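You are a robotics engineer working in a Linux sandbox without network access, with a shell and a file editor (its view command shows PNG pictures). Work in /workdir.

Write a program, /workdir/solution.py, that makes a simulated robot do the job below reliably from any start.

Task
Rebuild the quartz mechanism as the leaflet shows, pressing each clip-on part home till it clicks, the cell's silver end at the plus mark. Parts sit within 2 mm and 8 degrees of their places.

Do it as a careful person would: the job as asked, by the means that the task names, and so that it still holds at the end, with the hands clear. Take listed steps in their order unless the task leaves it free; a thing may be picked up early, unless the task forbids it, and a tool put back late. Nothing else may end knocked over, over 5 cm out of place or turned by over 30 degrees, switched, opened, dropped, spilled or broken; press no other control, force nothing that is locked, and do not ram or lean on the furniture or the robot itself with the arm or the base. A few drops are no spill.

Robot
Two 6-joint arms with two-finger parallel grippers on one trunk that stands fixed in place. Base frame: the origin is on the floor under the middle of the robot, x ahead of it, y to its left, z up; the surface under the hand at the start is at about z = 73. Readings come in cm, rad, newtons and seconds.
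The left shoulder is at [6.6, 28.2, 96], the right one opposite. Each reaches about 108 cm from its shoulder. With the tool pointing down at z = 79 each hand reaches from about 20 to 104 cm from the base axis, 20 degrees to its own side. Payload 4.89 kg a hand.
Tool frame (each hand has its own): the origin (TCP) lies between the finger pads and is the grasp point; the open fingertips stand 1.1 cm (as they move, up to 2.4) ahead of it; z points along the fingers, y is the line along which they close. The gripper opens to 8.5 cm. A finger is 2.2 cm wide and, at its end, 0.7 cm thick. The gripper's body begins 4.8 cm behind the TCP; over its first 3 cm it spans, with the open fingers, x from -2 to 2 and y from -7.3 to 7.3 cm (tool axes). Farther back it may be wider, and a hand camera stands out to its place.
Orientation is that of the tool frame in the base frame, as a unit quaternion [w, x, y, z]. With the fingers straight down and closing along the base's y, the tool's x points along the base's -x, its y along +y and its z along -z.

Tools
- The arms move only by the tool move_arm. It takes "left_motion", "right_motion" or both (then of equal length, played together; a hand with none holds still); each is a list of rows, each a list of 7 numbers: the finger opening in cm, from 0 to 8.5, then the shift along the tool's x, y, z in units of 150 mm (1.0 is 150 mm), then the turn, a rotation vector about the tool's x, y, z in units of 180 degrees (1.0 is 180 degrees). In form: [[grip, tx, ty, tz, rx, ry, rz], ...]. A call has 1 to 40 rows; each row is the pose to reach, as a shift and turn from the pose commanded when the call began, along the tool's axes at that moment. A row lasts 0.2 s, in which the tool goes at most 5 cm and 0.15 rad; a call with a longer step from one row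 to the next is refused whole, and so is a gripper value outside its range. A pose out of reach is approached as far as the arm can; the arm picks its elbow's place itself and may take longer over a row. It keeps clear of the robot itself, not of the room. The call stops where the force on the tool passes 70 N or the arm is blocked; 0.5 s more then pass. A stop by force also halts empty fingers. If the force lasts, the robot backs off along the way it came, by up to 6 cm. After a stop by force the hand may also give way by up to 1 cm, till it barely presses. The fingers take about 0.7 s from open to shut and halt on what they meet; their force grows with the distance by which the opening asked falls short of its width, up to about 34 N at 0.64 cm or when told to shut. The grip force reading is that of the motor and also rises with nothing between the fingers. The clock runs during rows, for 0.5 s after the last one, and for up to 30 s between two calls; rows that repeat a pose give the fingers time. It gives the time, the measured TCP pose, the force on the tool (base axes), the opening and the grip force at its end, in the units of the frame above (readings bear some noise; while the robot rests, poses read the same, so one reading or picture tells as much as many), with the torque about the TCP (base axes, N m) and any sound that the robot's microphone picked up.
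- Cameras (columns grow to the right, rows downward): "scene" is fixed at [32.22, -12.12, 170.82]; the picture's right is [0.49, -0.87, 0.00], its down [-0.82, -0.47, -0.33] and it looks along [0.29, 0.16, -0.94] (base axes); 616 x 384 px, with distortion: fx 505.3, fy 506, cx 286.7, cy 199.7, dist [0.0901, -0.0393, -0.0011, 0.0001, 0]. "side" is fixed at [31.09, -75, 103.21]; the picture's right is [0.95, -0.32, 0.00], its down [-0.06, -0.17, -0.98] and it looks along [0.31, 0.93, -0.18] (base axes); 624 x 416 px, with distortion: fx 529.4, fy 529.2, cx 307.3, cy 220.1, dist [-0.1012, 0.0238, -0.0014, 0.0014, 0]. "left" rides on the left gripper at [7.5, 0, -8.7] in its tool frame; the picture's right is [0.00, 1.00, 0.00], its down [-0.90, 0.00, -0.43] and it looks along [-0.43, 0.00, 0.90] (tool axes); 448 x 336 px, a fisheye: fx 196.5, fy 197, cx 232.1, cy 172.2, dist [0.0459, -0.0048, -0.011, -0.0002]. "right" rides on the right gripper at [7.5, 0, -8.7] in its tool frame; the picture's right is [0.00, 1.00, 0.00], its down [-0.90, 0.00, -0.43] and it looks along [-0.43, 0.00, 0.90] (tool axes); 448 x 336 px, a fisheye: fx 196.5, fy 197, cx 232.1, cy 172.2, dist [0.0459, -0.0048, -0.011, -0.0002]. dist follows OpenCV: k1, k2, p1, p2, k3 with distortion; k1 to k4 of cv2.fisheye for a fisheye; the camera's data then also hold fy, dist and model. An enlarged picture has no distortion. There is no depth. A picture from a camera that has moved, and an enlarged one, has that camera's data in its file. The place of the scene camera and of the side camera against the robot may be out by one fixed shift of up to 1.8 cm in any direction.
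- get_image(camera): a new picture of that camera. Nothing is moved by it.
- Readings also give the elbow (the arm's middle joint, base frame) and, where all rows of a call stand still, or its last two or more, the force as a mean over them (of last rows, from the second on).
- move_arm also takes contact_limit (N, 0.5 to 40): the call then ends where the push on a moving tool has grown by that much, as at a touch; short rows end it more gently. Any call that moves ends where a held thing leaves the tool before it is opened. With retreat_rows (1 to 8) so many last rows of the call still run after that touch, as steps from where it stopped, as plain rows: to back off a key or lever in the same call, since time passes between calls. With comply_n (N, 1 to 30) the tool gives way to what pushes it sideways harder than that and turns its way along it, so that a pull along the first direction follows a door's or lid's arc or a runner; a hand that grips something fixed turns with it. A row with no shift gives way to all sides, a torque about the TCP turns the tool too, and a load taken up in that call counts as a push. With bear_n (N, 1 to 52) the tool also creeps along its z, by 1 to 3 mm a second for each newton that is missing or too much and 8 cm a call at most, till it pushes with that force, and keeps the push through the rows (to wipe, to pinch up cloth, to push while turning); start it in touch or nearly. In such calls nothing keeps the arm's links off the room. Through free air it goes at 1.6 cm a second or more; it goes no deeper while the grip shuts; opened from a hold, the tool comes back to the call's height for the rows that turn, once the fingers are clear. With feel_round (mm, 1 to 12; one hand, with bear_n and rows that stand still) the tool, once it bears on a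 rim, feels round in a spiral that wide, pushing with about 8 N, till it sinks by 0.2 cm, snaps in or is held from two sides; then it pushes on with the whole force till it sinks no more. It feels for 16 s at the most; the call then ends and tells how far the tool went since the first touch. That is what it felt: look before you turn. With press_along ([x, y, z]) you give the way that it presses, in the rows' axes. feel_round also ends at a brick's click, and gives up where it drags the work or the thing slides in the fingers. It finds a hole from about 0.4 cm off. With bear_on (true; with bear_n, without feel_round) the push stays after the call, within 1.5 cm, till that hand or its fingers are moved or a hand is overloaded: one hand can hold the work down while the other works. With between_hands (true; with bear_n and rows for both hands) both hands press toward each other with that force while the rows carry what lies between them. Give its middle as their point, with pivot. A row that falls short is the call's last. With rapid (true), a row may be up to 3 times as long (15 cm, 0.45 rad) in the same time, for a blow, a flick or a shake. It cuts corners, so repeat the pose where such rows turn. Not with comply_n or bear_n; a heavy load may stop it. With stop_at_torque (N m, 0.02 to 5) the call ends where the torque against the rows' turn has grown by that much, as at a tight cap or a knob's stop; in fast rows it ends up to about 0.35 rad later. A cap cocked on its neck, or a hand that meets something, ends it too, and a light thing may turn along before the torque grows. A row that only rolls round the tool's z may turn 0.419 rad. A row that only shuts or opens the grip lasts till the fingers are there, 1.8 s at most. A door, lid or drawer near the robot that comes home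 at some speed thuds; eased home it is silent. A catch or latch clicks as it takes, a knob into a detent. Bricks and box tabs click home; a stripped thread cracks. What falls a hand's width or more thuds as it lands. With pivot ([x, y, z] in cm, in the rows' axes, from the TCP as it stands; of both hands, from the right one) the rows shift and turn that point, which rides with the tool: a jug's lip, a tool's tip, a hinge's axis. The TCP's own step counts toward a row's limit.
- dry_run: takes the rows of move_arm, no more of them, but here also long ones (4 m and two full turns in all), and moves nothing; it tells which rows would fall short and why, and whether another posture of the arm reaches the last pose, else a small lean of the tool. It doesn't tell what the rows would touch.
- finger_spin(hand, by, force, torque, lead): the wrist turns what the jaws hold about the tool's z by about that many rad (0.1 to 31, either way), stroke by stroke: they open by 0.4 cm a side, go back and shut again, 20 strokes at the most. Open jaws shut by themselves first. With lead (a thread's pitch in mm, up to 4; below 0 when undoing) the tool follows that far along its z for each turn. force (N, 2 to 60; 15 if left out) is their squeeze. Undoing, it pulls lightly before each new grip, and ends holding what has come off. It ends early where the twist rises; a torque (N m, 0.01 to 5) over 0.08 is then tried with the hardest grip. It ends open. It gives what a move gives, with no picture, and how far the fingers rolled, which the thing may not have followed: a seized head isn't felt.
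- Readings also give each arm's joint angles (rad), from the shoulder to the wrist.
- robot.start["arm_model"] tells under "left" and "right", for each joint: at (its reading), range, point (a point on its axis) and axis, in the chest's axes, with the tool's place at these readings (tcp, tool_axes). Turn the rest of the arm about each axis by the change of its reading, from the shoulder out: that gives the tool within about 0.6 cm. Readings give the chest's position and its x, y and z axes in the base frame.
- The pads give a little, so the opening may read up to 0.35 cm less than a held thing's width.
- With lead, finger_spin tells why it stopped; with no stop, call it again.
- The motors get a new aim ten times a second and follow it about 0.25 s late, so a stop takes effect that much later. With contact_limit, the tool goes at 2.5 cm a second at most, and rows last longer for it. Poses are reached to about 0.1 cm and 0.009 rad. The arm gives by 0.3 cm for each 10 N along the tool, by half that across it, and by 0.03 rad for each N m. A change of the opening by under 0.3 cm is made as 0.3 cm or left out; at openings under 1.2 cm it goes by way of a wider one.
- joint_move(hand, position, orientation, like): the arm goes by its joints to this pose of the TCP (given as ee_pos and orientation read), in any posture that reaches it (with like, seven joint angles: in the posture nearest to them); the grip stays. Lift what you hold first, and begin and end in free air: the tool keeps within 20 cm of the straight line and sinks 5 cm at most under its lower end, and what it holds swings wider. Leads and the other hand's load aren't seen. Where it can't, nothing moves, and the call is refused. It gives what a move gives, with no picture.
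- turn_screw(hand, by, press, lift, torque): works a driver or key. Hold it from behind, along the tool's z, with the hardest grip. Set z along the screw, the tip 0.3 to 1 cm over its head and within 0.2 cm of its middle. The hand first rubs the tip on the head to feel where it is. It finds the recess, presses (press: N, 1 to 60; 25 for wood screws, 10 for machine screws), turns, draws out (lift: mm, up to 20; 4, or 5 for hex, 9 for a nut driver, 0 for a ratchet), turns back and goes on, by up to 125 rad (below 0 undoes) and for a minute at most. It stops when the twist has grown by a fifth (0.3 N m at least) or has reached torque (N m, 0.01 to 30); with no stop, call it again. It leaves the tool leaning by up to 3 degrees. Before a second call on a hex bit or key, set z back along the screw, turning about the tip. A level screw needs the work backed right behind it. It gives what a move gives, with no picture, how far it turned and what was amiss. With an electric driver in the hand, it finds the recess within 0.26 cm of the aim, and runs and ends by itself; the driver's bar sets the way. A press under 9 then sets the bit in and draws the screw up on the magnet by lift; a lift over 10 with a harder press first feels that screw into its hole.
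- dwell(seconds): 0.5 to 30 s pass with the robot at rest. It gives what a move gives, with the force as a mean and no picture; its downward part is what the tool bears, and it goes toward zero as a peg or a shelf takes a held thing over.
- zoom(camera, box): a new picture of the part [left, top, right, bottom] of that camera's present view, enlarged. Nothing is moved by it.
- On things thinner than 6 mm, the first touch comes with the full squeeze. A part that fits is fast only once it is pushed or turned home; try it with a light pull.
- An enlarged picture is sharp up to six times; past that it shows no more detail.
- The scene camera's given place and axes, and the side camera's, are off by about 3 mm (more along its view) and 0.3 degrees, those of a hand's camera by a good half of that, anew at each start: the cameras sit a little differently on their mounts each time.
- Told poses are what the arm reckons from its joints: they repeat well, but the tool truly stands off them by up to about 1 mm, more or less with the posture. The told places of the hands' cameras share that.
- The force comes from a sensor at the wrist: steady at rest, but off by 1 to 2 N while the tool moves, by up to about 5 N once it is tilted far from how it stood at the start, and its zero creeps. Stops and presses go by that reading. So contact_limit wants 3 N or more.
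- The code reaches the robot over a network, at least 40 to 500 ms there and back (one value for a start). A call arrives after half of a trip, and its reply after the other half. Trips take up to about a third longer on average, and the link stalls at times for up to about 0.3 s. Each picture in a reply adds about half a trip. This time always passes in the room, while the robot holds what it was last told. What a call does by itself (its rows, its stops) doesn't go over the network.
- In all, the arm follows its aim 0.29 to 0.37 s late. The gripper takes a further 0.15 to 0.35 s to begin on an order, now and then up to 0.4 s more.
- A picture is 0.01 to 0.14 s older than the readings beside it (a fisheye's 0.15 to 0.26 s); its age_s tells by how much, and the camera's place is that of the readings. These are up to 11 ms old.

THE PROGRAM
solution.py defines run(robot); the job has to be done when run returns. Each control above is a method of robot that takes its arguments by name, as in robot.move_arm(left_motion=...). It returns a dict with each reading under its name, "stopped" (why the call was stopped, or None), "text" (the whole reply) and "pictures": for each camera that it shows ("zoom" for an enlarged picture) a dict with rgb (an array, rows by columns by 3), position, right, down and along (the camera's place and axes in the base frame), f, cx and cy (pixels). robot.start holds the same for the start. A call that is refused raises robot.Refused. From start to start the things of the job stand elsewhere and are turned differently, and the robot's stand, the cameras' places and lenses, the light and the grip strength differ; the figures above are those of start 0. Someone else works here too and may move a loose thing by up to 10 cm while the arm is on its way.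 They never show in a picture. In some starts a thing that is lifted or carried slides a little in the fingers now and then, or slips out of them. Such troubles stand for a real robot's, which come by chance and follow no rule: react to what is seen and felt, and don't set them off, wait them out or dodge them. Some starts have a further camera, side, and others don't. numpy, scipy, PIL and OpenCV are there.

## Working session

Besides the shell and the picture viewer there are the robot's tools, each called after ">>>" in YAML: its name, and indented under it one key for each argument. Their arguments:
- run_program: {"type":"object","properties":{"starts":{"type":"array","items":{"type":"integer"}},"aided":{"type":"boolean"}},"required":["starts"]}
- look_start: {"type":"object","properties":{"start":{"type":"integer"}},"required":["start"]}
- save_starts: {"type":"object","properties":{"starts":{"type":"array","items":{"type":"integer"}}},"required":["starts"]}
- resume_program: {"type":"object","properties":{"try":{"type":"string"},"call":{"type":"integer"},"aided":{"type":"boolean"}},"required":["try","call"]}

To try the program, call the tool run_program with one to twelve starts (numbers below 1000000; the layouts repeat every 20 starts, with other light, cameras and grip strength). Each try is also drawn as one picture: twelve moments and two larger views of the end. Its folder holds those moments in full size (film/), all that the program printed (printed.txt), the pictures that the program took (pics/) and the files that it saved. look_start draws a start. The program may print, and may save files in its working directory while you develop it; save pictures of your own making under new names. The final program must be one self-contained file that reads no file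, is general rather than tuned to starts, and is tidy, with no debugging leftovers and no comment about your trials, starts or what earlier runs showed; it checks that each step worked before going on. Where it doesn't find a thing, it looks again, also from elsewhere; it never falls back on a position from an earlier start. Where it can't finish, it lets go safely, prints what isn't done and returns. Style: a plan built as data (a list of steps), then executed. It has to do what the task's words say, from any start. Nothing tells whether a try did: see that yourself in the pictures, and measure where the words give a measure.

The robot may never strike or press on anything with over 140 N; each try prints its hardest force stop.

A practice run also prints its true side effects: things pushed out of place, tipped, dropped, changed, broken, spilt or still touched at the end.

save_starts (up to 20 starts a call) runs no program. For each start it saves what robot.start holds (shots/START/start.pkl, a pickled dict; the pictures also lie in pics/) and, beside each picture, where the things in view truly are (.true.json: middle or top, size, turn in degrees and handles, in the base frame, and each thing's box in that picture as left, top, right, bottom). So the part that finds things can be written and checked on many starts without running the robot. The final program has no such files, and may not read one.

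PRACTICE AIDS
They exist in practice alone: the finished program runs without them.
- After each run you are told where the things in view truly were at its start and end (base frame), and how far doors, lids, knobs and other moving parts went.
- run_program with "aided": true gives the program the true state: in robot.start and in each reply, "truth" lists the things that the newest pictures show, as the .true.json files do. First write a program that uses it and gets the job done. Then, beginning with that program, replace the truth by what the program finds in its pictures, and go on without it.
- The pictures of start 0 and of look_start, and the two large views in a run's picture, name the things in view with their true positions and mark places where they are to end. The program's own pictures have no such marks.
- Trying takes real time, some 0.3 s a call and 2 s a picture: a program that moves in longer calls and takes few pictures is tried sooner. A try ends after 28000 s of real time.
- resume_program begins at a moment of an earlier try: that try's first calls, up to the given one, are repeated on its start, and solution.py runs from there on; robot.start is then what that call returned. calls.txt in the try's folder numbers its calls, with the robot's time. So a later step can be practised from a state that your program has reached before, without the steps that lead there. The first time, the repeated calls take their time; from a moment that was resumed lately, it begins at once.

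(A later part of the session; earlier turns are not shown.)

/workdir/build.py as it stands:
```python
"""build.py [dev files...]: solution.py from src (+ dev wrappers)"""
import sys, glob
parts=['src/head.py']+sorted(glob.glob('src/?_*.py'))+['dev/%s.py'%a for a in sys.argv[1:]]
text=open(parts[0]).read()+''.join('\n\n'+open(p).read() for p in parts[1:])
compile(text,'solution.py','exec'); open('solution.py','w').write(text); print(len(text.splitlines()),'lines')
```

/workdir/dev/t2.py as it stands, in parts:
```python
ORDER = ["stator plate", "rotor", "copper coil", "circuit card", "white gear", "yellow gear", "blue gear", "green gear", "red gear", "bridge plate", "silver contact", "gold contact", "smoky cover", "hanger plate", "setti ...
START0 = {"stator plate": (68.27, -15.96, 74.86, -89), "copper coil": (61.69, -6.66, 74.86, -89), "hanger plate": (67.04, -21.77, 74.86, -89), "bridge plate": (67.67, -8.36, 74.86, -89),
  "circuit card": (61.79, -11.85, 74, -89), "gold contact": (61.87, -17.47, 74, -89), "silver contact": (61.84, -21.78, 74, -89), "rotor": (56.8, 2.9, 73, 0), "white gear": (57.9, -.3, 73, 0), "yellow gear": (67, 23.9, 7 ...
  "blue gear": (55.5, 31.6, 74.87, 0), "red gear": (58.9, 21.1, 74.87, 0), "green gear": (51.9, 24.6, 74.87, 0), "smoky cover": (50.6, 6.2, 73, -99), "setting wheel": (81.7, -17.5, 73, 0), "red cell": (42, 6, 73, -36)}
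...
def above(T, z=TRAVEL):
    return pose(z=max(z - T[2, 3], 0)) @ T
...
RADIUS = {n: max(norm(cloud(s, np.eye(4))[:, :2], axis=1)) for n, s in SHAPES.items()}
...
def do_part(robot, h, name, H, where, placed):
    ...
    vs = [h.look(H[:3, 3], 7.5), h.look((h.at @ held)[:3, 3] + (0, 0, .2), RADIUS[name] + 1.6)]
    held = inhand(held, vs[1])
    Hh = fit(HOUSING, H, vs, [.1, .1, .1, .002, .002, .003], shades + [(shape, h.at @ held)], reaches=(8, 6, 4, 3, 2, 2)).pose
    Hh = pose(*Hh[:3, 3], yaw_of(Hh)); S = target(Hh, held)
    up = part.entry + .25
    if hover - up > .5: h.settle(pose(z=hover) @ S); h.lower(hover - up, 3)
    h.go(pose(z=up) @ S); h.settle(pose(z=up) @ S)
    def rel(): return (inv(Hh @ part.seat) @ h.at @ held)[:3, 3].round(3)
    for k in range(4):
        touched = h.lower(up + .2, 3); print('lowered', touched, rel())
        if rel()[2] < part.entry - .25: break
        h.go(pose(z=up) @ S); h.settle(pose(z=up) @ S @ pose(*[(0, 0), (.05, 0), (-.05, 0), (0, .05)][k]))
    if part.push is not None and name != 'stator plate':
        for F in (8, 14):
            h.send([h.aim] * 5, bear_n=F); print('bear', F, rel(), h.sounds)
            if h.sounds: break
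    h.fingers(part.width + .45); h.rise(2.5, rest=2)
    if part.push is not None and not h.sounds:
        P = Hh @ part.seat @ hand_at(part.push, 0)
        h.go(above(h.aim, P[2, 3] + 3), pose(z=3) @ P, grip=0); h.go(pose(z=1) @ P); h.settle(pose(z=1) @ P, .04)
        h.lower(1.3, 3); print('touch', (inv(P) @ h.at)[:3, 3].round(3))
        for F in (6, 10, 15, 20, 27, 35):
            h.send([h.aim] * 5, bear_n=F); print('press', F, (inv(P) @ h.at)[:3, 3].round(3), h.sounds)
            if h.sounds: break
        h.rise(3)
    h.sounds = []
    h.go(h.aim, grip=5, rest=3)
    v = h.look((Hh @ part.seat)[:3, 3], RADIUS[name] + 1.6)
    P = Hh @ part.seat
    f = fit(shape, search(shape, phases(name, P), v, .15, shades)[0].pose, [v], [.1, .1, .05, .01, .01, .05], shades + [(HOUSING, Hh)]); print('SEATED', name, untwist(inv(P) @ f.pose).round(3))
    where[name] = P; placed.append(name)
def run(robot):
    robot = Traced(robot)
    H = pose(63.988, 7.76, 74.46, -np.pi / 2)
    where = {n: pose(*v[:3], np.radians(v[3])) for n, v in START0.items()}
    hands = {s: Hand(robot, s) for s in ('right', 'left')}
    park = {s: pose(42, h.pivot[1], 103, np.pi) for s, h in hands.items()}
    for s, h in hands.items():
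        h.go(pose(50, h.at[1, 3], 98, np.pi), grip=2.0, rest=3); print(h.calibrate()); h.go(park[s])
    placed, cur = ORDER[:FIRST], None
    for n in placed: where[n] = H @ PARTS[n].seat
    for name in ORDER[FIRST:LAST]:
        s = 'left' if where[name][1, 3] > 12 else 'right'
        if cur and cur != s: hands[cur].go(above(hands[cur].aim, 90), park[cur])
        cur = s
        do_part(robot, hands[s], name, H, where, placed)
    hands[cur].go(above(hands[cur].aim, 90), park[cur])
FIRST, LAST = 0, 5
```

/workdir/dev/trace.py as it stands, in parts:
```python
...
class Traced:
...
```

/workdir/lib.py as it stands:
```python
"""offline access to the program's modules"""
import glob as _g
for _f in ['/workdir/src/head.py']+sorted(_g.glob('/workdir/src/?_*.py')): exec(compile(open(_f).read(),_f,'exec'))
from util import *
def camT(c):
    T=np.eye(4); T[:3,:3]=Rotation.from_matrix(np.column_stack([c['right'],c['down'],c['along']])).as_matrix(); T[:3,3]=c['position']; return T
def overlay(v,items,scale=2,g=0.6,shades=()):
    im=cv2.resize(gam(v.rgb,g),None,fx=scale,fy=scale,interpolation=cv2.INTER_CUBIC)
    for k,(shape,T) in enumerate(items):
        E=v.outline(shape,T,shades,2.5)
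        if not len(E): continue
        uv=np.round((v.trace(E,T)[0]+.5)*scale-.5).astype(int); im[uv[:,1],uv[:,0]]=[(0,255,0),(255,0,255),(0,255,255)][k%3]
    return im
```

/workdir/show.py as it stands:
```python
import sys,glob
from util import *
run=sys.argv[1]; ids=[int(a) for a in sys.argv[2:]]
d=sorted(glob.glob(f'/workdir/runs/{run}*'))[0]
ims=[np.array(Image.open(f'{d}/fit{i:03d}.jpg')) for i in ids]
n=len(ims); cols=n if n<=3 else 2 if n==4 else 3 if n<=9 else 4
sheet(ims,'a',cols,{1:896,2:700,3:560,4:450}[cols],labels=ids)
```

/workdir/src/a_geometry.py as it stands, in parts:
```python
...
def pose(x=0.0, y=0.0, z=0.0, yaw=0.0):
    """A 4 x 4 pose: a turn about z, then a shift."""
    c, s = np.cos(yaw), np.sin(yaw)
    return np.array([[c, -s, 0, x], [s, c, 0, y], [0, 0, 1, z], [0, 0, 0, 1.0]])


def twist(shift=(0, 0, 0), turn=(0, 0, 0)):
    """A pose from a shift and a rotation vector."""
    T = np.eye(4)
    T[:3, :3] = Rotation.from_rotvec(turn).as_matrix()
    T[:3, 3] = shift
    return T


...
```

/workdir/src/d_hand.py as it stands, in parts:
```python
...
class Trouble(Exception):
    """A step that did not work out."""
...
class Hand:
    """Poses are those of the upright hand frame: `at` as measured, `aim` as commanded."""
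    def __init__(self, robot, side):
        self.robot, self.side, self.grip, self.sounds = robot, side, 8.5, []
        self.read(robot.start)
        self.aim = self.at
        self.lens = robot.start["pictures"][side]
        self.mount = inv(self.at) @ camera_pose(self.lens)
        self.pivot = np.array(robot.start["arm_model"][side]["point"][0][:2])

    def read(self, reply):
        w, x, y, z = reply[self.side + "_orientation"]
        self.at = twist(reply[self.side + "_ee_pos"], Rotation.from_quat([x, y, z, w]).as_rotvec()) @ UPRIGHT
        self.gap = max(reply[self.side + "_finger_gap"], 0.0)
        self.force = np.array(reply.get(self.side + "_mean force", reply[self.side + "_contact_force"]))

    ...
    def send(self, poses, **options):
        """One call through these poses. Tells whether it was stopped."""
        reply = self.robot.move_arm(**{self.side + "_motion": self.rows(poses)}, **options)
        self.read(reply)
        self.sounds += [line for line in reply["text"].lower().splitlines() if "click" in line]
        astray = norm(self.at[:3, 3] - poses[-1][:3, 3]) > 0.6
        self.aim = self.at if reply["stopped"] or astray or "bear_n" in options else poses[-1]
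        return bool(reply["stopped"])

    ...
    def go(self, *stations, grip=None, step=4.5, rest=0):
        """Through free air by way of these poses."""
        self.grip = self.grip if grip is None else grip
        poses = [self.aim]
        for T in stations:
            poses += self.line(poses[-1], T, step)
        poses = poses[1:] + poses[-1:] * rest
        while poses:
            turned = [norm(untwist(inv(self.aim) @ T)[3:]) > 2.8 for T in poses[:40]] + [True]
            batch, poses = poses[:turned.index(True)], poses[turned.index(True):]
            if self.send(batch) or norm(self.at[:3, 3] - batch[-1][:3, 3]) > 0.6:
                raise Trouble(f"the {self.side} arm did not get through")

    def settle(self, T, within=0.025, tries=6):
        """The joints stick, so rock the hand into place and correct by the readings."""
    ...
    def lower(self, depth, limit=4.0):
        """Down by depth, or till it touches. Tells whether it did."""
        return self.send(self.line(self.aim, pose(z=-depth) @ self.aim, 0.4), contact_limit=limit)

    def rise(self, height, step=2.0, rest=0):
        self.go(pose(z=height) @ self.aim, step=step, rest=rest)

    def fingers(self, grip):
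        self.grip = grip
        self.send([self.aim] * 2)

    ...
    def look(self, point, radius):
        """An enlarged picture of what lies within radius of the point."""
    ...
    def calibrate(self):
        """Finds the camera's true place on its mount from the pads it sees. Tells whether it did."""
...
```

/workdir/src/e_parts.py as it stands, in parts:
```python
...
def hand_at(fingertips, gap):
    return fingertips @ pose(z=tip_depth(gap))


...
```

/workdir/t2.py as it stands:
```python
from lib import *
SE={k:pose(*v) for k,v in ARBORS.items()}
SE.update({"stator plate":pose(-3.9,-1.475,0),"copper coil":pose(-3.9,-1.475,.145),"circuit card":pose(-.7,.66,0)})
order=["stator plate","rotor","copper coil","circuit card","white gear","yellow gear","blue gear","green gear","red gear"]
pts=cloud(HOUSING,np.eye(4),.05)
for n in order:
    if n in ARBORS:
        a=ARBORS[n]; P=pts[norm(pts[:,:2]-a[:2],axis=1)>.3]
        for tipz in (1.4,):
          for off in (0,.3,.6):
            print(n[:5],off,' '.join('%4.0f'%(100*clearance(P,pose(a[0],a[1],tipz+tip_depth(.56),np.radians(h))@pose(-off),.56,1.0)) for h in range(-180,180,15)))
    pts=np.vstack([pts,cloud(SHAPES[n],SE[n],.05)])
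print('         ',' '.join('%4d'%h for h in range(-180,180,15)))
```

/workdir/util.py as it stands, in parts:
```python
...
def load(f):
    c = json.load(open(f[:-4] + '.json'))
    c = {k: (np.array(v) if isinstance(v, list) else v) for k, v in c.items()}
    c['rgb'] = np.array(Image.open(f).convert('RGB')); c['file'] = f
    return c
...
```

```bash
cd /workdir && python3 - <<'E'
import re
s=open('src/d_hand.py').read()
s=s.replace('''        astray = norm(self.at[:3, 3] - poses[-1][:3, 3]) > 0.6
        self.aim = self.at if reply["stopped"] or astray or "bear_n" in options else poses[-1]
''','''        self.aim = self.at if reply["stopped"] else poses[-1]
''')
s=s.replace('''                raise Trouble(f"the {self.side} arm did not get through")''','''                self.aim = self.at
                raise Trouble(f"the {self.side} arm did not get through")''')
open('src/d_hand.py','w').write(s)
s=open('dev/t2.py').read()
a=s.index("    for k in range(4):\n        touched"); b=s.index("    h.sounds = []\n")
s=s[:a]+'''    stop = .5 if name == 'stator plate' else -.2
    for k in range(4):
        touched = h.lower(up - stop, 3); print('lowered', touched, rel())
        if rel()[2] < part.entry - .25 or not touched: break
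        h.go(pose(z=up) @ S); h.settle(pose(z=up) @ S @ pose(*[(0, 0), (.05, 0), (-.05, 0), (0, .05)][k]))
    def press(depths, show):
        top = h.aim; side = np.zeros(3)
        for d in depths:
            h.send([twist(side + (0, 0, -d)) @ top] * 3); print('press', d, show(), h.force, h.sounds)
            side[:2] += .012 * h.force[:2]
            if h.sounds: break
        h.send([top] * 2)
    if part.push is not None and name != 'stator plate': press((.2, .4, .6), rel)
    elif touched: h.send([pose(z=.05) @ h.aim])
    h.fingers(part.width + .45); h.rise(.6, .3); h.rise(2.5, rest=2)
    h.look((Hh @ part.seat)[:3, 3], RADIUS[name] + 1.6)
    if part.push is not None and not h.sounds and name != 'stator plate':
        P = Hh @ part.seat @ hand_at(part.push, 0)
        h.go(above(h.aim, P[2, 3] + 3), pose(z=3) @ P, grip=0); h.go(pose(z=1) @ P); h.settle(pose(z=1) @ P, .04)
        h.lower(1.3, 3); print('touch', (inv(P) @ h.at)[:3, 3].round(3))
        press((.2, .4, .6, .9, 1.2, 1.6), lambda: (inv(P) @ h.at)[:3, 3].round(3))
        h.rise(3)
'''+s[b:]
a=s.index("def run(robot)")
s=s[:a]+'''def run(robot):
    robot = Traced(robot)
    if RESUME:
        robot.n, H, where, placed, hands, cur = _pickle.load(open(RESUME, 'rb'))
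        for s, d in hands.items(): hands[s] = h = Hand.__new__(Hand); h.__dict__.update(d); h.robot = robot
    else:
        H = pose(63.988, 7.76, 74.46, -np.pi / 2)
        where = {n: pose(*v[:3], np.radians(v[3])) for n, v in START0.items()}
        hands = {s: Hand(robot, s) for s in ('right', 'left')}
        placed, cur = [], None
    park = {s: pose(42, h.pivot[1], 103, np.pi) for s, h in hands.items()}
    for s, h in hands.items():
        if not RESUME: h.go(pose(50, h.at[1, 3], 98, np.pi), grip=2.0, rest=3); print(h.calibrate()); h.go(park[s])
    for name in ORDER[len(placed):LAST]:
        _pickle.dump((robot.n, H, where, placed, {s: {k: v for k, v in h.__dict__.items() if k != 'robot'} for s, h in hands.items()}, cur), open(f'ck{len(placed)}.pkl', 'wb'))
        s = 'left' if where[name][1, 3] > 12 else 'right'
        if cur and cur != s: hands[cur].go(above(hands[cur].aim, 90), park[cur])
        cur = s
        do_part(robot, hands[s], name, H, where, placed)
    _pickle.dump((robot.n, H, where, placed, {s: {k: v for k, v in h.__dict__.items() if k != 'robot'} for s, h in hands.items()}, cur), open(f'ck{len(placed)}.pkl', 'wb')); print('END', robot.n)
RESUME, LAST = None, 5
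'''
open('dev/t2.py','w').write(s)
E
python3 build.py trace t2
```

```text
804 lines
```

>>> run_program:
  starts: [0]

```text
start 0: the program ran to its end; ended at 366 s after 181 calls; force stops 0; side effects: none; picture: runs/014_start0/film.png
truly, at the start (base frame, cm): stator plate middle [68.3, -16.7, 75.0], turned -89.0 degrees; copper coil middle [61.8, -6.7, 75.5], turned -89.0 degrees; rotor middle [56.8, 2.9, 73.9], turned -164.0 degrees; white gear middle [57.9, -0.3, 73.8], turned 29.0 degrees; yellow gear middle [67.0, 23.9, 73.7], turned 88.0 degrees; blue gear middle [55.5, 31.6, 75.5], turned -72.0 degrees; red gear middle [58.9, 21.1, 75.4], turned -72.0 degrees; green gear middle [51.9, 24.6, 75.4], turned -72.0 degrees; circuit card middle [61.6, -11.9, 74.9], turned -89.0 degrees; bridge plate middle [67.7, -9.0, 75.0], turned -89.0 degrees; gold contact middle [61.9, -17.5, 74.9], turned -89.0 degrees; silver contact middle [62.0, -21.8, 74.9], turned -89.0 degrees; smoky cover middle [50.6, 6.2, 74.1], turned -99.0 degrees; setting wheel middle [81.7, -17.5, 73.6], turned 29.0 degrees; hanger plate middle [68.1, -21.8, 75.0], turned -89.0 degrees; red cell middle [42.0, 6.0, 73.7], turned -36.0 degrees
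truly, at the end (base frame, cm): stator plate middle [62.7, 10.8, 74.6], turned -90.0 degrees; copper coil middle [62.6, 11.6, 75.2], turned -90.0 degrees; rotor middle [61.6, 10.4, 75.4], turned -122.0 degrees; white gear middle [62.8, 9.4, 75.6], turned -29.0 degrees; yellow gear middle [67.0, 23.9, 73.7], turned 88.0 degrees; blue gear middle [55.5, 31.6, 75.5], turned -72.0 degrees; red gear middle [58.9, 21.1, 75.4], turned -72.0 degrees; green gear middle [51.9, 24.6, 75.4], turned -72.0 degrees; circuit card middle [64.8, 8.2, 75.7], turned -89.0 degrees; bridge plate middle [67.4, -9.0, 75.0], turned -89.0 degrees; gold contact middle [61.6, -17.5, 74.9], turned -89.0 degrees; silver contact middle [61.7, -21.8, 74.9], turned -89.0 degrees; smoky cover middle [50.6, 6.2, 74.1], turned -99.0 degrees; setting wheel middle [81.7, -17.5, 73.6], turned 29.0 degrees; hanger plate middle [67.8, -21.7, 75.0], turned -89.0 degrees; red cell middle [42.0, 6.0, 73.7], turned -36.0 degrees
```

```bash
cd /workdir && cut -c1-210 runs/014*/log.txt | sed -n '20,400p' | grep -v " n9 g" | cut -c1-190
```

```text
 c12 t24 r n5 g0.00  -> [69.39, -15.94, 79.88] gap 0.99 gf 33.9 F [0.21, 0.46, 0.1] 
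   fit8 stator plate pic[13] sup 0.66 at [ 68.321 -15.979  77.353] yaw -88.56 d [ 0.027 -0.005 -0.004] r [-0.  -0.5  0.1]
in hand [ 0.621  0.015 -2.673]
 c14 t28 r n12 g0.00  -> [63.62, 11.67, 79.64] gap 0.99 gf 33.9 F [0.79, 1.27, -0.11] 
   fit9 stator plate pic[16] sup 0.64 at [62.573 11.651 77.109] yaw -89.93 d [-0.002  0.004  0.004] r [-0.  -0.1 -0.1]
in hand [ 0.619  0.019 -2.668]
   fit10 housing pic[15, 16] sup 0.83 at [64.05   7.747 74.489] yaw -89.93 d [0.013 0.062 0.029] r [-0.  -0.   0.1]
 c17 t31 r n4 g0.00 {'contact_limit': 3} -> [63.62, 11.66, 78.02] gap 0.99 gf 33.9 F [1.4, -0.5, 0.5] 
 c18 t33 r n1 g0.00  -> [63.62, 11.66, 78.02] gap 0.99 gf 33.9 F [0.8, 0.1, 0.5] 
 c25 t52 r n2 g0.00 {'contact_limit': 3} -> [63.61, 11.64, 77.56] gap 0.99 gf 34.3 F [0.9, 0.9, 0.9] 
lowered False [ 0.024 -0.007  0.54 ]
 c26 t54 r n2 g1.41  -> [63.62, 11.64, 77.55] gap 1.43 gf 0.0 F [0.83, 0.64, 0.55] 
 c27 t55 r n2 g1.41  -> [63.61, 11.64, 78.1] gap 1.43 gf 0.1 F [1.0, 0.3, 0.1] 
 c28 t57 r n4 g1.41  -> [63.59, 11.64, 80.62] gap 1.43 gf 0.1 F [0.34, 0.5, 0.71] 
 c30 t60 r n4 g5.00  -> [63.59, 11.64, 80.61] gap 5.03 gf 0.0 F [0.49, 0.54, 0.72] 
   fit11 stator plate pic[31] sup 0.65 at [62.581 11.617 74.484] yaw -90.08 d [ 0.009 -0.009 -0.004] r [-0.1 -0.1 -0.1]
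SEATED stator plate [ 0.028  0.011 -0.004 -0.002 -0.001 -0.003]
===== rotor 31
 c32 t64 r n8 g3.00  -> [56.8, 2.81, 79.88] gap 3.03 gf 0.1 F [0.41, -0.11, 0.36] 
   fit12 rotor pic[33] sup 0.78 at [56.791  2.875 72.997] yaw 0.00 d [ 0.004 -0.002 -0.003] r [-0. -0.  0.]
 c34 t67 r n1 g1.56  -> [56.81, 2.83, 78.06] gap 1.56 gf 0.0 F [-0.2, 0.2, 1.0] 
 c37 t75 r n4 g1.56 {'contact_limit': 3} -> [56.82, 2.85, 76.88] gap 1.56 gf 0.1 F [0.7, 0.2, 0.7] 
grasp miss False [-0.029  0.025  0.012]
 c38 t77 r n2 g0.00  -> [56.82, 2.85, 76.89] gap 0.51 gf 31.2 F [0.75, 0.28, 0.56] 
 c39 t79 r n5 g0.00  -> [56.82, 2.87, 79.37] gap 0.51 gf 31.6 F [0.32, 0.16, 0.13] 
   fit13 rotor pic[40] sup 0.67 at [56.776  2.881 75.475] yaw 0.01 d [-0.018 -0.004 -0.002] r [-0.   0.8  0. ]
in hand [ 0.052 -0.003 -3.895]
 c41 t83 r n11 g0.00  -> [61.56, 10.5, 80.94] gap 0.51 gf 31.7 F [1.03, 0.31, 0.05] 
   fit14 rotor pic[43] sup 0.68 at [61.474 10.465 77.045] yaw 39.76 d [ 0.006 -0.011 -0.001] r [ 0.   0.3 -0. ]
in hand [ 0.047 -0.005 -3.896]
   fit15 housing pic[42, 43] sup 0.82 at [64.037  7.703 74.479] yaw -89.93 d [0.057 0.049 0.019] r [-0.  -0.   0.1]
 c47 t95 r n2 g0.00 {'contact_limit': 3} -> [61.65, 10.48, 80.42] gap 0.51 gf 31.7 F [0.2, 0.2, 0.3] 
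 c48 t96 r n1 g0.00  -> [61.65, 10.48, 80.43] gap 0.51 gf 31.9 F [-0.1, 0.4, 0.4] 
 c50 t102 r n6 g0.00 {'contact_limit': 3} -> [61.65, 10.49, 78.38] gap 0.51 gf 31.1 F [1.1, 0.1, 0.7] stopped in row 6 (right hand): the force on the tool changed by as much as was asked
lowered True [-0.055  0.031  0.005]
 c51 t103 r n1 g0.00  -> [61.65, 10.5, 78.38] gap 0.51 gf 31.8 F [0.9, -0.1, 0.3] 
 c52 t105 r n2 g1.01  -> [61.67, 10.48, 78.51] gap 0.99 gf 0.0 F [1.12, 0.45, 0.57] 
 c53 t107 r n2 g1.01  -> [61.64, 10.49, 79.0] gap 0.99 gf 0.2 F [0.3, 0.1, 0.0] 
 c54 t109 r n4 g1.01  -> [61.62, 10.49, 81.53] gap 0.99 gf 0.1 F [0.78, 0.52, 0.63] 
 c56 t112 r n4 g5.00  -> [61.62, 10.49, 81.52] gap 5.0 gf 0.1 F [0.97, 0.76, 0.55] 
   fit16 rotor pic[57] sup 0.83 at [61.588 10.432 74.478] yaw -89.93 d [-0.    -0.001 -0.001] r [ 0.2  0.1 -0. ]
SEATED rotor [-0.032  0.055 -0.001  0.004  0.002 -0.   ]
===== copper coil 57
 c58 t116 r n10 g3.00  -> [62.32, -6.69, 81.21] gap 2.99 gf 0.0 F [0.85, 0.44, 0.64] 
   fit17 copper coil pic[59] sup 0.75 at [61.737 -6.702 74.87 ] yaw -89.03 d [0.    0.014 0.01 ] r [-0.  0. -0.]
 c60 t119 r n1 g2.00  -> [62.39, -6.7, 79.4] gap 2.01 gf 0.0 F [0.5, -0.3, 0.9] 
 c62 t124 r n4 g2.00 {'contact_limit': 3} -> [62.37, -6.74, 78.15] gap 2.01 gf 0.0 F [-0.3, 0.3, 0.5] 
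grasp miss False [-0.032  0.048  0.081]
 c63 t126 r n2 g0.00  -> [62.37, -6.75, 78.16] gap 0.99 gf 33.8 F [-0.19, 0.17, 0.49] 
 c64 t128 r n5 g0.00  -> [62.34, -6.73, 80.67] gap 0.99 gf 33.8 F [0.09, 0.27, 0.54] 
   fit18 copper coil pic[65] sup 0.62 at [61.698 -6.715 77.379] yaw -88.91 d [ 0.01   0.033 -0.001] r [-0.  -0.9  0.1]
in hand [ 0.621 -0.048 -3.295]
 c66 t132 r n11 g0.00  -> [63.09, 11.58, 79.08] gap 0.99 gf 34.0 F [0.24, 0.53, 0.25] 
   fit19 copper coil pic[68] sup 0.66 at [62.489 11.583 75.786] yaw -89.72 d [0.013 0.006 0.007] r [ 0.  -0.6 -0.1]
in hand [ 0.634 -0.042 -3.288]
   fit20 housing pic[67, 68] sup 0.78 at [64.052  7.716 74.492] yaw -89.97 d [0.044 0.064 0.032] r [0. 0. 0.]
 c69 t135 r n1 g0.00  -> [63.06, 11.56, 78.88] gap 0.99 gf 34.3 F [0.7, 0.3, 0.6] 
 c75 t152 r n3 g0.00 {'contact_limit': 3} -> [63.18, 11.61, 77.88] gap 0.99 gf 34.0 F [0.4, 0.6, 1.3] stopped in row 3 (right hand): the force on the tool changed by as much as was asked
lowered True [ 0.015  0.037 -0.057]
 c76 t153 r n3 g0.00  -> [63.18, 11.61, 77.88] gap 0.99 gf 33.7 F [-0.64, -0.81, 4.68] 
press 0.2 [ 0.015  0.037 -0.057] [-0.64 -0.81  4.68] []
 c77 t155 r n3 g0.00  -> [63.18, 11.61, 77.88] gap 0.99 gf 33.4 F [-1.73, -1.71, 8.75] 
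press 0.4 [ 0.009  0.037 -0.057] [-1.73 -1.71  8.75] []
 c78 t157 r n3 g0.00  -> [63.18, 11.6, 77.87] gap 0.99 gf 34.1 F [0.1, -0.81, 11.92] 
press 0.6 [ 0.012  0.05  -0.069] [ 0.1  -0.81 11.92] []
 c79 t158 r n2 g0.00  -> [63.18, 11.6, 77.88] gap 0.99 gf 33.4 F [0.0, 0.1, 1.2] 
 c80 t160 r n2 g1.45  -> [63.19, 11.6, 77.88] gap 1.5 gf 0.1 F [0.17, 0.2, 0.91] 
 c81 t162 r n2 g1.45  -> [63.17, 11.59, 78.45] gap 1.5 gf 0.0 F [0.7, 0.1, -0.5] 
 c82 t164 r n4 g1.45  -> [63.14, 11.6, 80.97] gap 1.5 gf 0.1 F [0.33, 0.19, 0.39] 
 c84 t167 r n2 g0.00  -> [62.55, 11.69, 81.36] gap 0.0 gf 27.1 F [0.5, -0.2, 0.4] 
 c85 t168 r n1 g0.00  -> [62.54, 11.66, 79.29] gap 0.0 gf 27.7 F [0.3, 0.7, 0.5] 
 c91 t185 r n4 g0.00 {'contact_limit': 3} -> [62.61, 11.7, 78.18] gap 0.0 gf 23.9 F [-0.1, 0.5, 3.1] 
touch [-0.035  0.015 -0.155]
 c92 t187 r n3 g0.00  -> [62.61, 11.7, 78.18] gap 0.0 gf 23.8 F [-1.32, -0.7, 6.45] 
press 0.2 [-0.035  0.015 -0.155] [-1.32 -0.7   6.45] []
 c93 t188 r n3 g0.00  -> [62.61, 11.7, 78.17] gap 0.0 gf 24.4 F [-2.38, -1.56, 10.59] 
press 0.4 [-0.035  0.015 -0.165] [-2.38 -1.56 10.59] []
 c94 t190 r n3 g0.00  -> [62.6, 11.7, 78.17] gap 0.0 gf 24.0 F [-1.22, -1.08, 13.83] 
press 0.6 [-0.025  0.015 -0.165] [-1.22 -1.08 13.83] []
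 c95 t192 r n3 g0.00  -> [62.6, 11.7, 78.16] gap 0.0 gf 24.8 F [-2.6, -2.17, 19.59] 
press 0.9 [-0.025  0.015 -0.175] [-2.6  -2.17 19.59] []
 c96 t194 r n3 g0.00  -> [62.6, 11.7, 78.16] gap 0.0 gf 24.1 F [-4.17, -3.39, 25.68] 
press 1.2 [-0.025  0.015 -0.175] [-4.17 -3.39 25.68] []
 c97 t195 r n3 g0.00  -> [62.6, 11.69, 78.15] gap 0.0 gf 24.0 F [-3.78, -3.48, 32.88] 
press 1.6 [-0.025  0.025 -0.185] [-3.78 -3.48 32.88] []
 c98 t197 r n2 g0.00  -> [62.59, 11.71, 78.17] gap 0.0 gf 23.7 F [-0.7, 0.4, 3.4] 
 c99 t198 r n2 g0.00  -> [62.58, 11.71, 81.08] gap 0.0 gf 27.1 F [0.6, 0.4, 0.1] 
 c100 t201 r n4 g5.00  -> [62.57, 11.71, 81.09] gap 5.03 gf 0.0 F [0.5, 0.17, 0.1] 
   fit21 copper coil pic[101] sup 0.70 at [62.532 11.591 74.655] yaw -90.17 d [-0.007 -0.025  0.018] r [ 0.   0.3 -0.2]
SEATED copper coil [ 0.025 -0.043  0.018  0.001  0.005 -0.004]
===== circuit card 101
 c102 t206 r n16 g3.00  -> [61.81, -13.84, 80.86] gap 3.03 gf 0.0 F [0.59, 0.53, 0.4] 
   fit22 circuit card pic[103] sup 0.69 at [ 61.348 -11.374  73.999] yaw -88.97 d [-0.012 -0.015 -0.001] r [-1.1 -0.   0. ]
 c104 t209 r n1 g1.17  -> [61.43, -13.35, 79.07] gap 1.12 gf 0.0 F [0.4, 0.2, 0.5] 
 c105 t211 r n4 g1.17 {'contact_limit': 3} -> [61.43, -13.37, 77.82] gap 1.12 gf 0.0 F [0.5, 0.3, 1.7] 
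grasp miss False [-0.047 -0.016 -0.037]
 c106 t213 r n2 g0.00  -> [61.46, -13.37, 77.85] gap 0.17 gf 27.0 F [2.05, 0.38, 2.04] 
 c107 t215 r n5 g0.00  -> [61.43, -13.37, 80.34] gap 0.17 gf 26.8 F [0.24, 0.66, 0.44] 
   fit23 circuit card pic[108] sup 0.77 at [ 61.373 -11.418  76.482] yaw -88.75 d [ 0.002  0.011 -0.001] r [-0.  -0.   0.2]
in hand [ 1.952  0.024 -3.858]
 c109 t219 r n11 g0.00  -> [64.64, 6.45, 79.28] gap 0.17 gf 27.1 F [0.44, 0.2, 0.79] 
   fit24 circuit card pic[111] sup 0.63 at [64.62   8.421 75.431] yaw -90.04 d [ 0.002 -0.007  0.001] r [-0.   0.  -0.2]
in hand [ 1.954  0.017 -3.857]
   fit25 housing pic[110, 111] sup 0.73 at [64.072  7.721 74.443] yaw -89.90 d [ 0.039  0.084 -0.017] r [-0.  -0.   0.1]
 c112 t222 r n1 g0.00  -> [64.76, 6.42, 79.02] gap 0.17 gf 27.4 F [0.0, 0.5, 0.7] 
 c118 t238 r n3 g0.00 {'contact_limit': 3} -> [64.77, 6.48, 78.83] gap 0.17 gf 27.1 F [1.3, 0.8, 1.1] stopped in row 3 (right hand): the force on the tool changed by as much as was asked
lowered True [-0.029  0.018  0.538]
 c119 t240 r n1 g0.00  -> [64.67, 6.43, 79.05] gap 0.17 gf 26.9 F [0.2, 0.2, 0.3] 
 c123 t250 r n3 g0.00 {'contact_limit': 3} -> [64.79, 6.46, 78.83] gap 0.17 gf 27.0 F [0.1, 0.6, 1.5] stopped in row 3 (right hand): the force on the tool changed by as much as was asked
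lowered True [0.019 0.057 0.524]
 c124 t252 r n1 g0.00  -> [64.66, 6.44, 79.04] gap 0.17 gf 27.4 F [0.3, 1.0, 0.8] 
 c127 t259 r n3 g0.00 {'contact_limit': 3} -> [64.73, 6.53, 78.83] gap 0.17 gf 27.4 F [0.9, -0.1, 1.3] stopped in row 3 (right hand): the force on the tool changed by as much as was asked
lowered True [-0.051 -0.019  0.524]
 c128 t260 r n1 g0.00  -> [64.71, 6.51, 79.02] gap 0.17 gf 26.9 F [1.0, 1.0, 0.1] 
 c131 t268 r n3 g0.00 {'contact_limit': 3} -> [64.73, 6.46, 78.85] gap 0.17 gf 27.5 F [0.2, 0.6, 1.4] stopped in row 3 (right hand): the force on the tool changed by as much as was asked
lowered True [ 0.019 -0.019  0.544]
 c132 t269 r n1 g0.00  -> [64.73, 6.43, 79.02] gap 0.17 gf 27.3 F [0.3, 0.5, 0.9] 
 c135 t277 r n3 g0.00  -> [64.7, 6.45, 78.83] gap 0.17 gf 27.3 F [0.82, 0.43, 0.44] 
press 0.2 [ 0.001 -0.049  0.538] [0.82 0.43 0.44] []
 c136 t279 r n3 g0.00  -> [64.71, 6.45, 78.83] gap 0.17 gf 27.3 F [0.11, -0.12, 4.17] 
press 0.4 [ 0.001 -0.039  0.538] [ 0.11 -0.12  4.17] []
 c137 t280 r n3 g0.00  -> [64.75, 6.46, 78.83] gap 0.17 gf 26.8 F [-0.22, -0.8, 8.17] 
press 0.6 [-0.003  0.006  0.535] [-0.22 -0.8   8.17] []
 c138 t282 r n2 g0.00  -> [64.74, 6.47, 79.03] gap 0.17 gf 26.8 F [0.8, 0.6, 0.8] 
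 c139 t284 r n2 g0.62  -> [64.74, 6.47, 79.04] gap 0.61 gf 0.1 F [0.68, 0.62, 0.46] 
 c140 t286 r n2 g0.62  -> [64.76, 6.47, 79.59] gap 0.61 gf 0.2 F [0.2, 0.0, 0.2] 
 c141 t288 r n4 g0.62  -> [64.73, 6.45, 82.15] gap 0.61 gf 0.1 F [0.33, 0.44, 0.63] 
 c143 t290 r n2 g0.00  -> [65.14, 8.39, 81.67] gap 0.0 gf 27.5 F [0.3, 0.6, 0.5] 
 c144 t291 r n1 g0.00  -> [65.13, 8.41, 79.77] gap 0.0 gf 27.7 F [0.5, 0.0, 1.0] 
 c145 t293 r n4 g0.00 {'contact_limit': 3} -> [65.14, 8.43, 79.11] gap 0.0 gf 27.4 F [0.6, 0.1, 1.4] stopped in row 4 (right hand): the force on the tool changed by as much as was asked
touch [ 0.008 -0.008  0.367]
 c146 t295 r n3 g0.00  -> [65.19, 8.42, 79.09] gap 0.0 gf 27.7 F [0.91, -0.5, 3.59] 
press 0.2 [-0.003 -0.058  0.347] [ 0.91 -0.5   3.59] []
 c147 t297 r n3 g0.00  -> [65.17, 8.41, 79.08] gap 0.0 gf 27.5 F [1.21, 0.46, 5.92] 
press 0.4 [-0.012 -0.038  0.337] [1.21 0.46 5.92] []
 c148 t298 r n3 g0.00  -> [65.28, 8.44, 79.05] gap 0.0 gf 27.2 F [1.97, 0.22, 9.6] 
press 0.6 [ 0.017 -0.148  0.307] [1.97 0.22 9.6 ] []
 c149 t300 r n3 g0.00  -> [65.36, 8.43, 79.04] gap 0.0 gf 27.6 F [1.16, -0.31, 14.93] 
press 0.9 [ 0.007 -0.228  0.297] [ 1.16 -0.31 14.93] []
 c150 t302 r n3 g0.00  -> [65.36, 8.43, 79.03] gap 0.0 gf 27.3 F [0.25, -0.06, 20.83] 
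press 1.2 [ 0.007 -0.228  0.287] [ 0.25 -0.06 20.83] []
 c151 t304 r n3 g0.00  -> [65.38, 8.44, 79.01] gap 0.0 gf 28.0 F [-1.38, -0.97, 28.18] 
press 1.6 [ 0.017 -0.248  0.267] [-1.38 -0.97 28.18] []
 c152 t305 r n2 g0.00  -> [65.13, 8.44, 79.15] gap 0.0 gf 27.3 F [0.4, 1.0, 0.9] 
 c153 t307 r n2 g0.00  -> [65.1, 8.4, 82.16] gap 0.0 gf 27.2 F [0.0, 0.6, 1.3] 
 c154 t309 r n4 g5.00  -> [65.1, 8.4, 82.16] gap 5.0 gf 0.0 F [0.44, 0.62, 0.86] 
   fit26 circuit card pic[155] sup 0.40 at [64.717  8.49  74.443] yaw -90.72 d [-0.003 -0.    -0.   ] r [ 0.   0.  -0.8]
SEATED circuit card [-0.068 -0.015 -0.     0.     0.    -0.014]
===== white gear 155
 c156 t315 r n19 g3.00  -> [57.9, -0.33, 79.64] gap 2.99 gf 0.1 F [0.72, 0.26, 0.26] 
   fit27 white gear pic[157] sup 0.70 at [57.892 -0.387 73.035] yaw 7.75 d [-0.015 -0.     0.035] r [0.  0.  0.6]
 c158 t318 r n1 g1.56  -> [57.89, -0.45, 77.88] gap 1.6 gf 0.0 F [0.0, 0.5, 0.2] 
 c160 t323 r n4 g1.56 {'contact_limit': 3} -> [57.89, -0.38, 76.64] gap 1.6 gf 0.0 F [0.3, 0.5, 0.9] 
grasp miss False [-0.001 -0.007  0.027]
 c161 t325 r n2 g0.00  -> [57.88, -0.37, 76.64] gap 0.54 gf 31.3 F [0.41, 0.46, 0.89] 
 c162 t327 r n5 g0.00  -> [57.89, -0.39, 79.17] gap 0.54 gf 31.6 F [0.22, -0.27, 0.5] 
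   fit28 white gear pic[163] sup 0.56 at [57.888 -0.413 75.569] yaw 7.95 d [0.003 0.001 0.004] r [ 0.  -0.1  0.2]
in hand [ 0.013 -0.002 -3.601]
 c164 t332 r n14 g0.00  -> [62.68, 9.44, 80.43] gap 0.54 gf 32.0 F [0.5, 0.74, -0.08] 
   fit29 white gear pic[166] sup 0.72 at [62.682  9.423 76.834] yaw -51.81 d [0.002 0.001 0.005] r [ 0.  -0.1  0.1]
in hand [ 0.016 -0.001 -3.596]
   fit30 housing pic[165, 166] sup 0.79 at [64.031  7.716 74.5  ] yaw -89.95 d [0.044 0.043 0.04 ] r [-0. -0.  0.]
 c167 t335 r n1 g0.00  -> [62.69, 9.45, 80.21] gap 0.54 gf 32.2 F [0.6, 0.2, 1.0] 
 c174 t355 r n5 g0.00 {'contact_limit': 3} -> [62.75, 9.44, 78.42] gap 0.54 gf 31.4 F [0.2, 0.6, 1.3] stopped in row 5 (right hand): the force on the tool changed by as much as was asked
lowered True [-0.008  0.031  0.029]
 c175 t356 r n1 g0.00  -> [62.75, 9.44, 78.42] gap 0.54 gf 32.5 F [0.0, 0.5, 0.9] 
 c176 t358 r n2 g1.01  -> [62.74, 9.43, 78.52] gap 0.99 gf 0.2 F [0.24, 0.23, 0.8] 
 c177 t360 r n2 g1.01  -> [62.71, 9.45, 79.09] gap 0.99 gf 0.0 F [0.4, -0.1, 0.7] 
 c178 t362 r n4 g1.01  -> [62.72, 9.44, 81.59] gap 0.99 gf 0.2 F [0.25, 0.35, 0.33] 
 c180 t365 r n4 g5.00  -> [62.72, 9.43, 81.58] gap 5.0 gf 0.0 F [0.34, 0.54, 0.13] 
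   fit31 white gear pic[181] sup 0.56 at [62.749  9.401 74.808] yaw -85.90 d [-0.003 -0.013  0.014] r [-0.  -0.   0.5]
SEATED white gear [ 0.013  0.029  0.014 -0.    -0.001  0.071]
END 181
```

```bash
cd /workdir && python3 show.py 014 22 23 24 26 21 31
```

```text
(no output)
```

View /workdir/v/a.png

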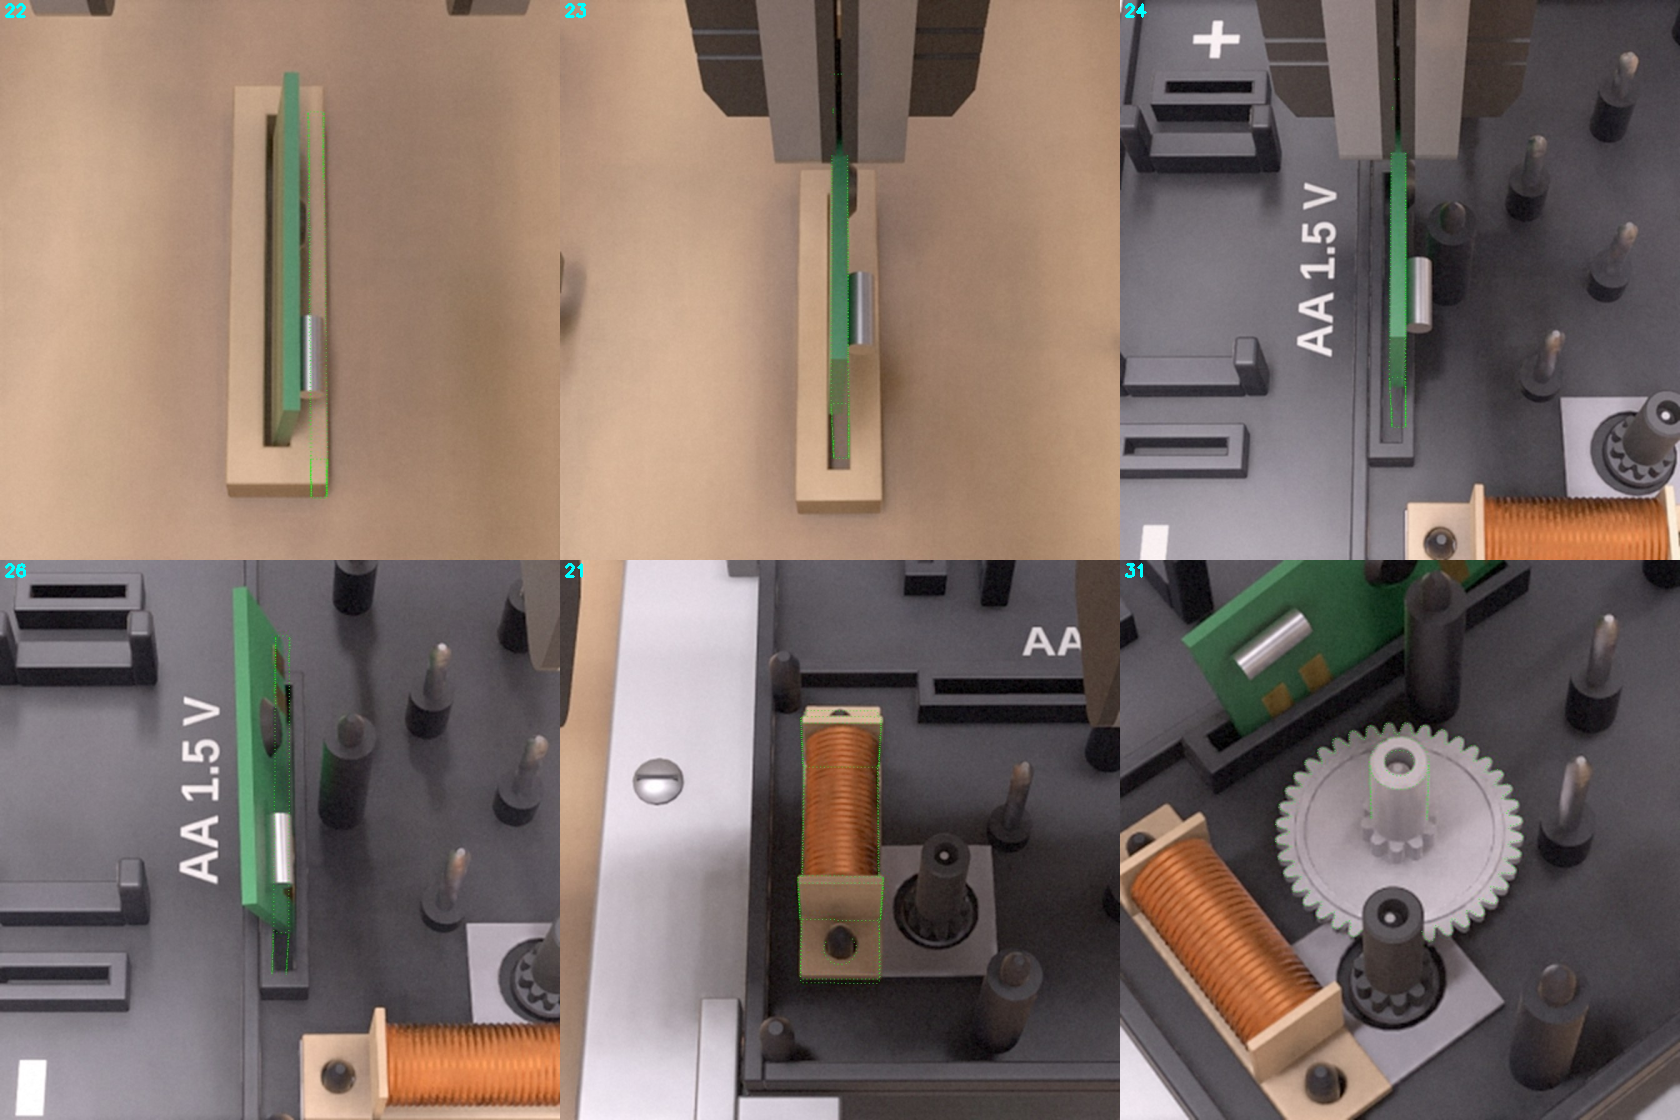

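```bash
cd /workdir && cut -c1-70 runs/014*/log.txt | grep -E "^ c(1[7-9]|2[0-5]|69|7[0-5]|8[5-9]|9[01]|11[2-8]|16[7-9]|17[0-4]) "; ls runs/008* runs/009* runs/010* | head -40
```

```text
 c17 t31 r n4 g0.00 {'contact_limit': 3} -> [63.62, 11.66, 78.02] gap 
 c18 t33 r n1 g0.00  -> [63.62, 11.66, 78.02] gap 0.99 gf 33.9 F [0.8,
 c19 t36 r n9 g0.00  -> [63.64, 11.65, 78.11] gap 0.99 gf 33.5 F [0.5,
 c20 t39 r n9 g0.00  -> [63.62, 11.63, 78.08] gap 0.99 gf 33.7 F [0.9,
 c21 t42 r n9 g0.00  -> [63.62, 11.62, 78.09] gap 0.99 gf 33.1 F [0.7,
 c22 t44 r n9 g0.00  -> [63.63, 11.64, 78.09] gap 0.99 gf 33.7 F [1.2,
 c23 t48 r n9 g0.00  -> [63.63, 11.63, 78.06] gap 0.99 gf 33.8 F [0.6,
 c24 t50 r n9 g0.00  -> [63.64, 11.64, 78.07] gap 0.99 gf 33.9 F [0.8,
 c25 t52 r n2 g0.00 {'contact_limit': 3} -> [63.61, 11.64, 77.56] gap 
 c69 t135 r n1 g0.00  -> [63.06, 11.56, 78.88] gap 0.99 gf 34.3 F [0.7
 c70 t138 r n9 g0.00  -> [63.14, 11.54, 78.82] gap 0.99 gf 34.2 F [0.5
 c71 t141 r n9 g0.00  -> [63.16, 11.57, 78.91] gap 0.99 gf 33.8 F [-0.
 c72 t144 r n9 g0.00  -> [63.11, 11.59, 78.82] gap 0.99 gf 33.9 F [0.6
 c73 t147 r n9 g0.00  -> [63.1, 11.58, 78.87] gap 0.99 gf 33.8 F [0.4,
 c74 t150 r n9 g0.00  -> [63.13, 11.59, 78.83] gap 0.99 gf 34.2 F [0.7
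 c75 t152 r n3 g0.00 {'contact_limit': 3} -> [63.18, 11.61, 77.88] gap
 c85 t168 r n1 g0.00  -> [62.54, 11.66, 79.29] gap 0.0 gf 27.7 F [0.3,
 c86 t171 r n9 g0.00  -> [62.6, 11.68, 79.38] gap 0.0 gf 27.6 F [0.1, 
 c87 t174 r n9 g0.00  -> [62.57, 11.66, 79.33] gap 0.0 gf 27.1 F [0.7,
 c88 t177 r n9 g0.00  -> [62.52, 11.67, 79.36] gap 0.0 gf 27.5 F [0.0,
 c89 t180 r n9 g0.00  -> [62.55, 11.68, 79.33] gap 0.0 gf 27.1 F [-0.5
 c90 t183 r n9 g0.00  -> [62.57, 11.69, 79.33] gap 0.0 gf 27.3 F [0.3,
 c91 t185 r n4 g0.00 {'contact_limit': 3} -> [62.61, 11.7, 78.18] gap 
 c112 t222 r n1 g0.00  -> [64.76, 6.42, 79.02] gap 0.17 gf 27.4 F [0.0
 c113 t225 r n9 g0.00  -> [64.71, 6.47, 79.04] gap 0.17 gf 28.0 F [0.8
 c114 t228 r n9 g0.00  -> [64.77, 6.44, 79.04] gap 0.17 gf 27.0 F [0.8
 c115 t231 r n9 g0.00  -> [64.75, 6.43, 79.04] gap 0.17 gf 27.2 F [0.9
 c116 t234 r n9 g0.00  -> [64.72, 6.46, 79.03] gap 0.17 gf 27.2 F [0.5
 c117 t237 r n9 g0.00  -> [64.75, 6.47, 79.0] gap 0.17 gf 27.5 F [0.8,
 c118 t238 r n3 g0.00 {'contact_limit': 3} -> [64.77, 6.48, 78.83] gap
 c167 t335 r n1 g0.00  -> [62.69, 9.45, 80.21] gap 0.54 gf 32.2 F [0.6
 c168 t338 r n9 g0.00  -> [62.73, 9.37, 80.13] gap 0.54 gf 32.0 F [0.4
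 c169 t341 r n9 g0.00  -> [62.7, 9.44, 80.21] gap 0.54 gf 31.7 F [0.5,
 c170 t344 r n9 g0.00  -> [62.69, 9.4, 80.19] gap 0.54 gf 31.8 F [0.2,
 c171 t347 r n9 g0.00  -> [62.73, 9.4, 80.11] gap 0.54 gf 31.9 F [0.4,
 c172 t350 r n9 g0.00  -> [62.73, 9.39, 80.16] gap 0.54 gf 31.7 F [-0.
 c173 t353 r n9 g0.00  -> [62.73, 9.4, 80.19] gap 0.54 gf 31.8 F [-0.1
 c174 t355 r n5 g0.00 {'contact_limit': 3} -> [62.75, 9.44, 78.42] gap
runs/008_start0:
calls.txt
film
film.png
fit001.jpg
fit002.jpg
fit003.jpg
fit004.jpg
fit005.jpg
fit006.jpg
fit007.jpg
fit008.jpg
fit009.jpg
fit010.jpg
fit011.jpg
fit012.jpg
fit013.jpg
fit014.jpg
fit015.jpg
fit016.jpg
fit017.jpg
fit018.jpg
fit019.jpg
fit020.jpg
fit021.jpg
fit022.jpg
fit023.jpg
fit024.jpg
pics
printed.txt
solution.py
views.pkl

runs/009_start0:
calls.txt
film
film.png
fit001.jpg
fit002.jpg
fit003.jpg
```

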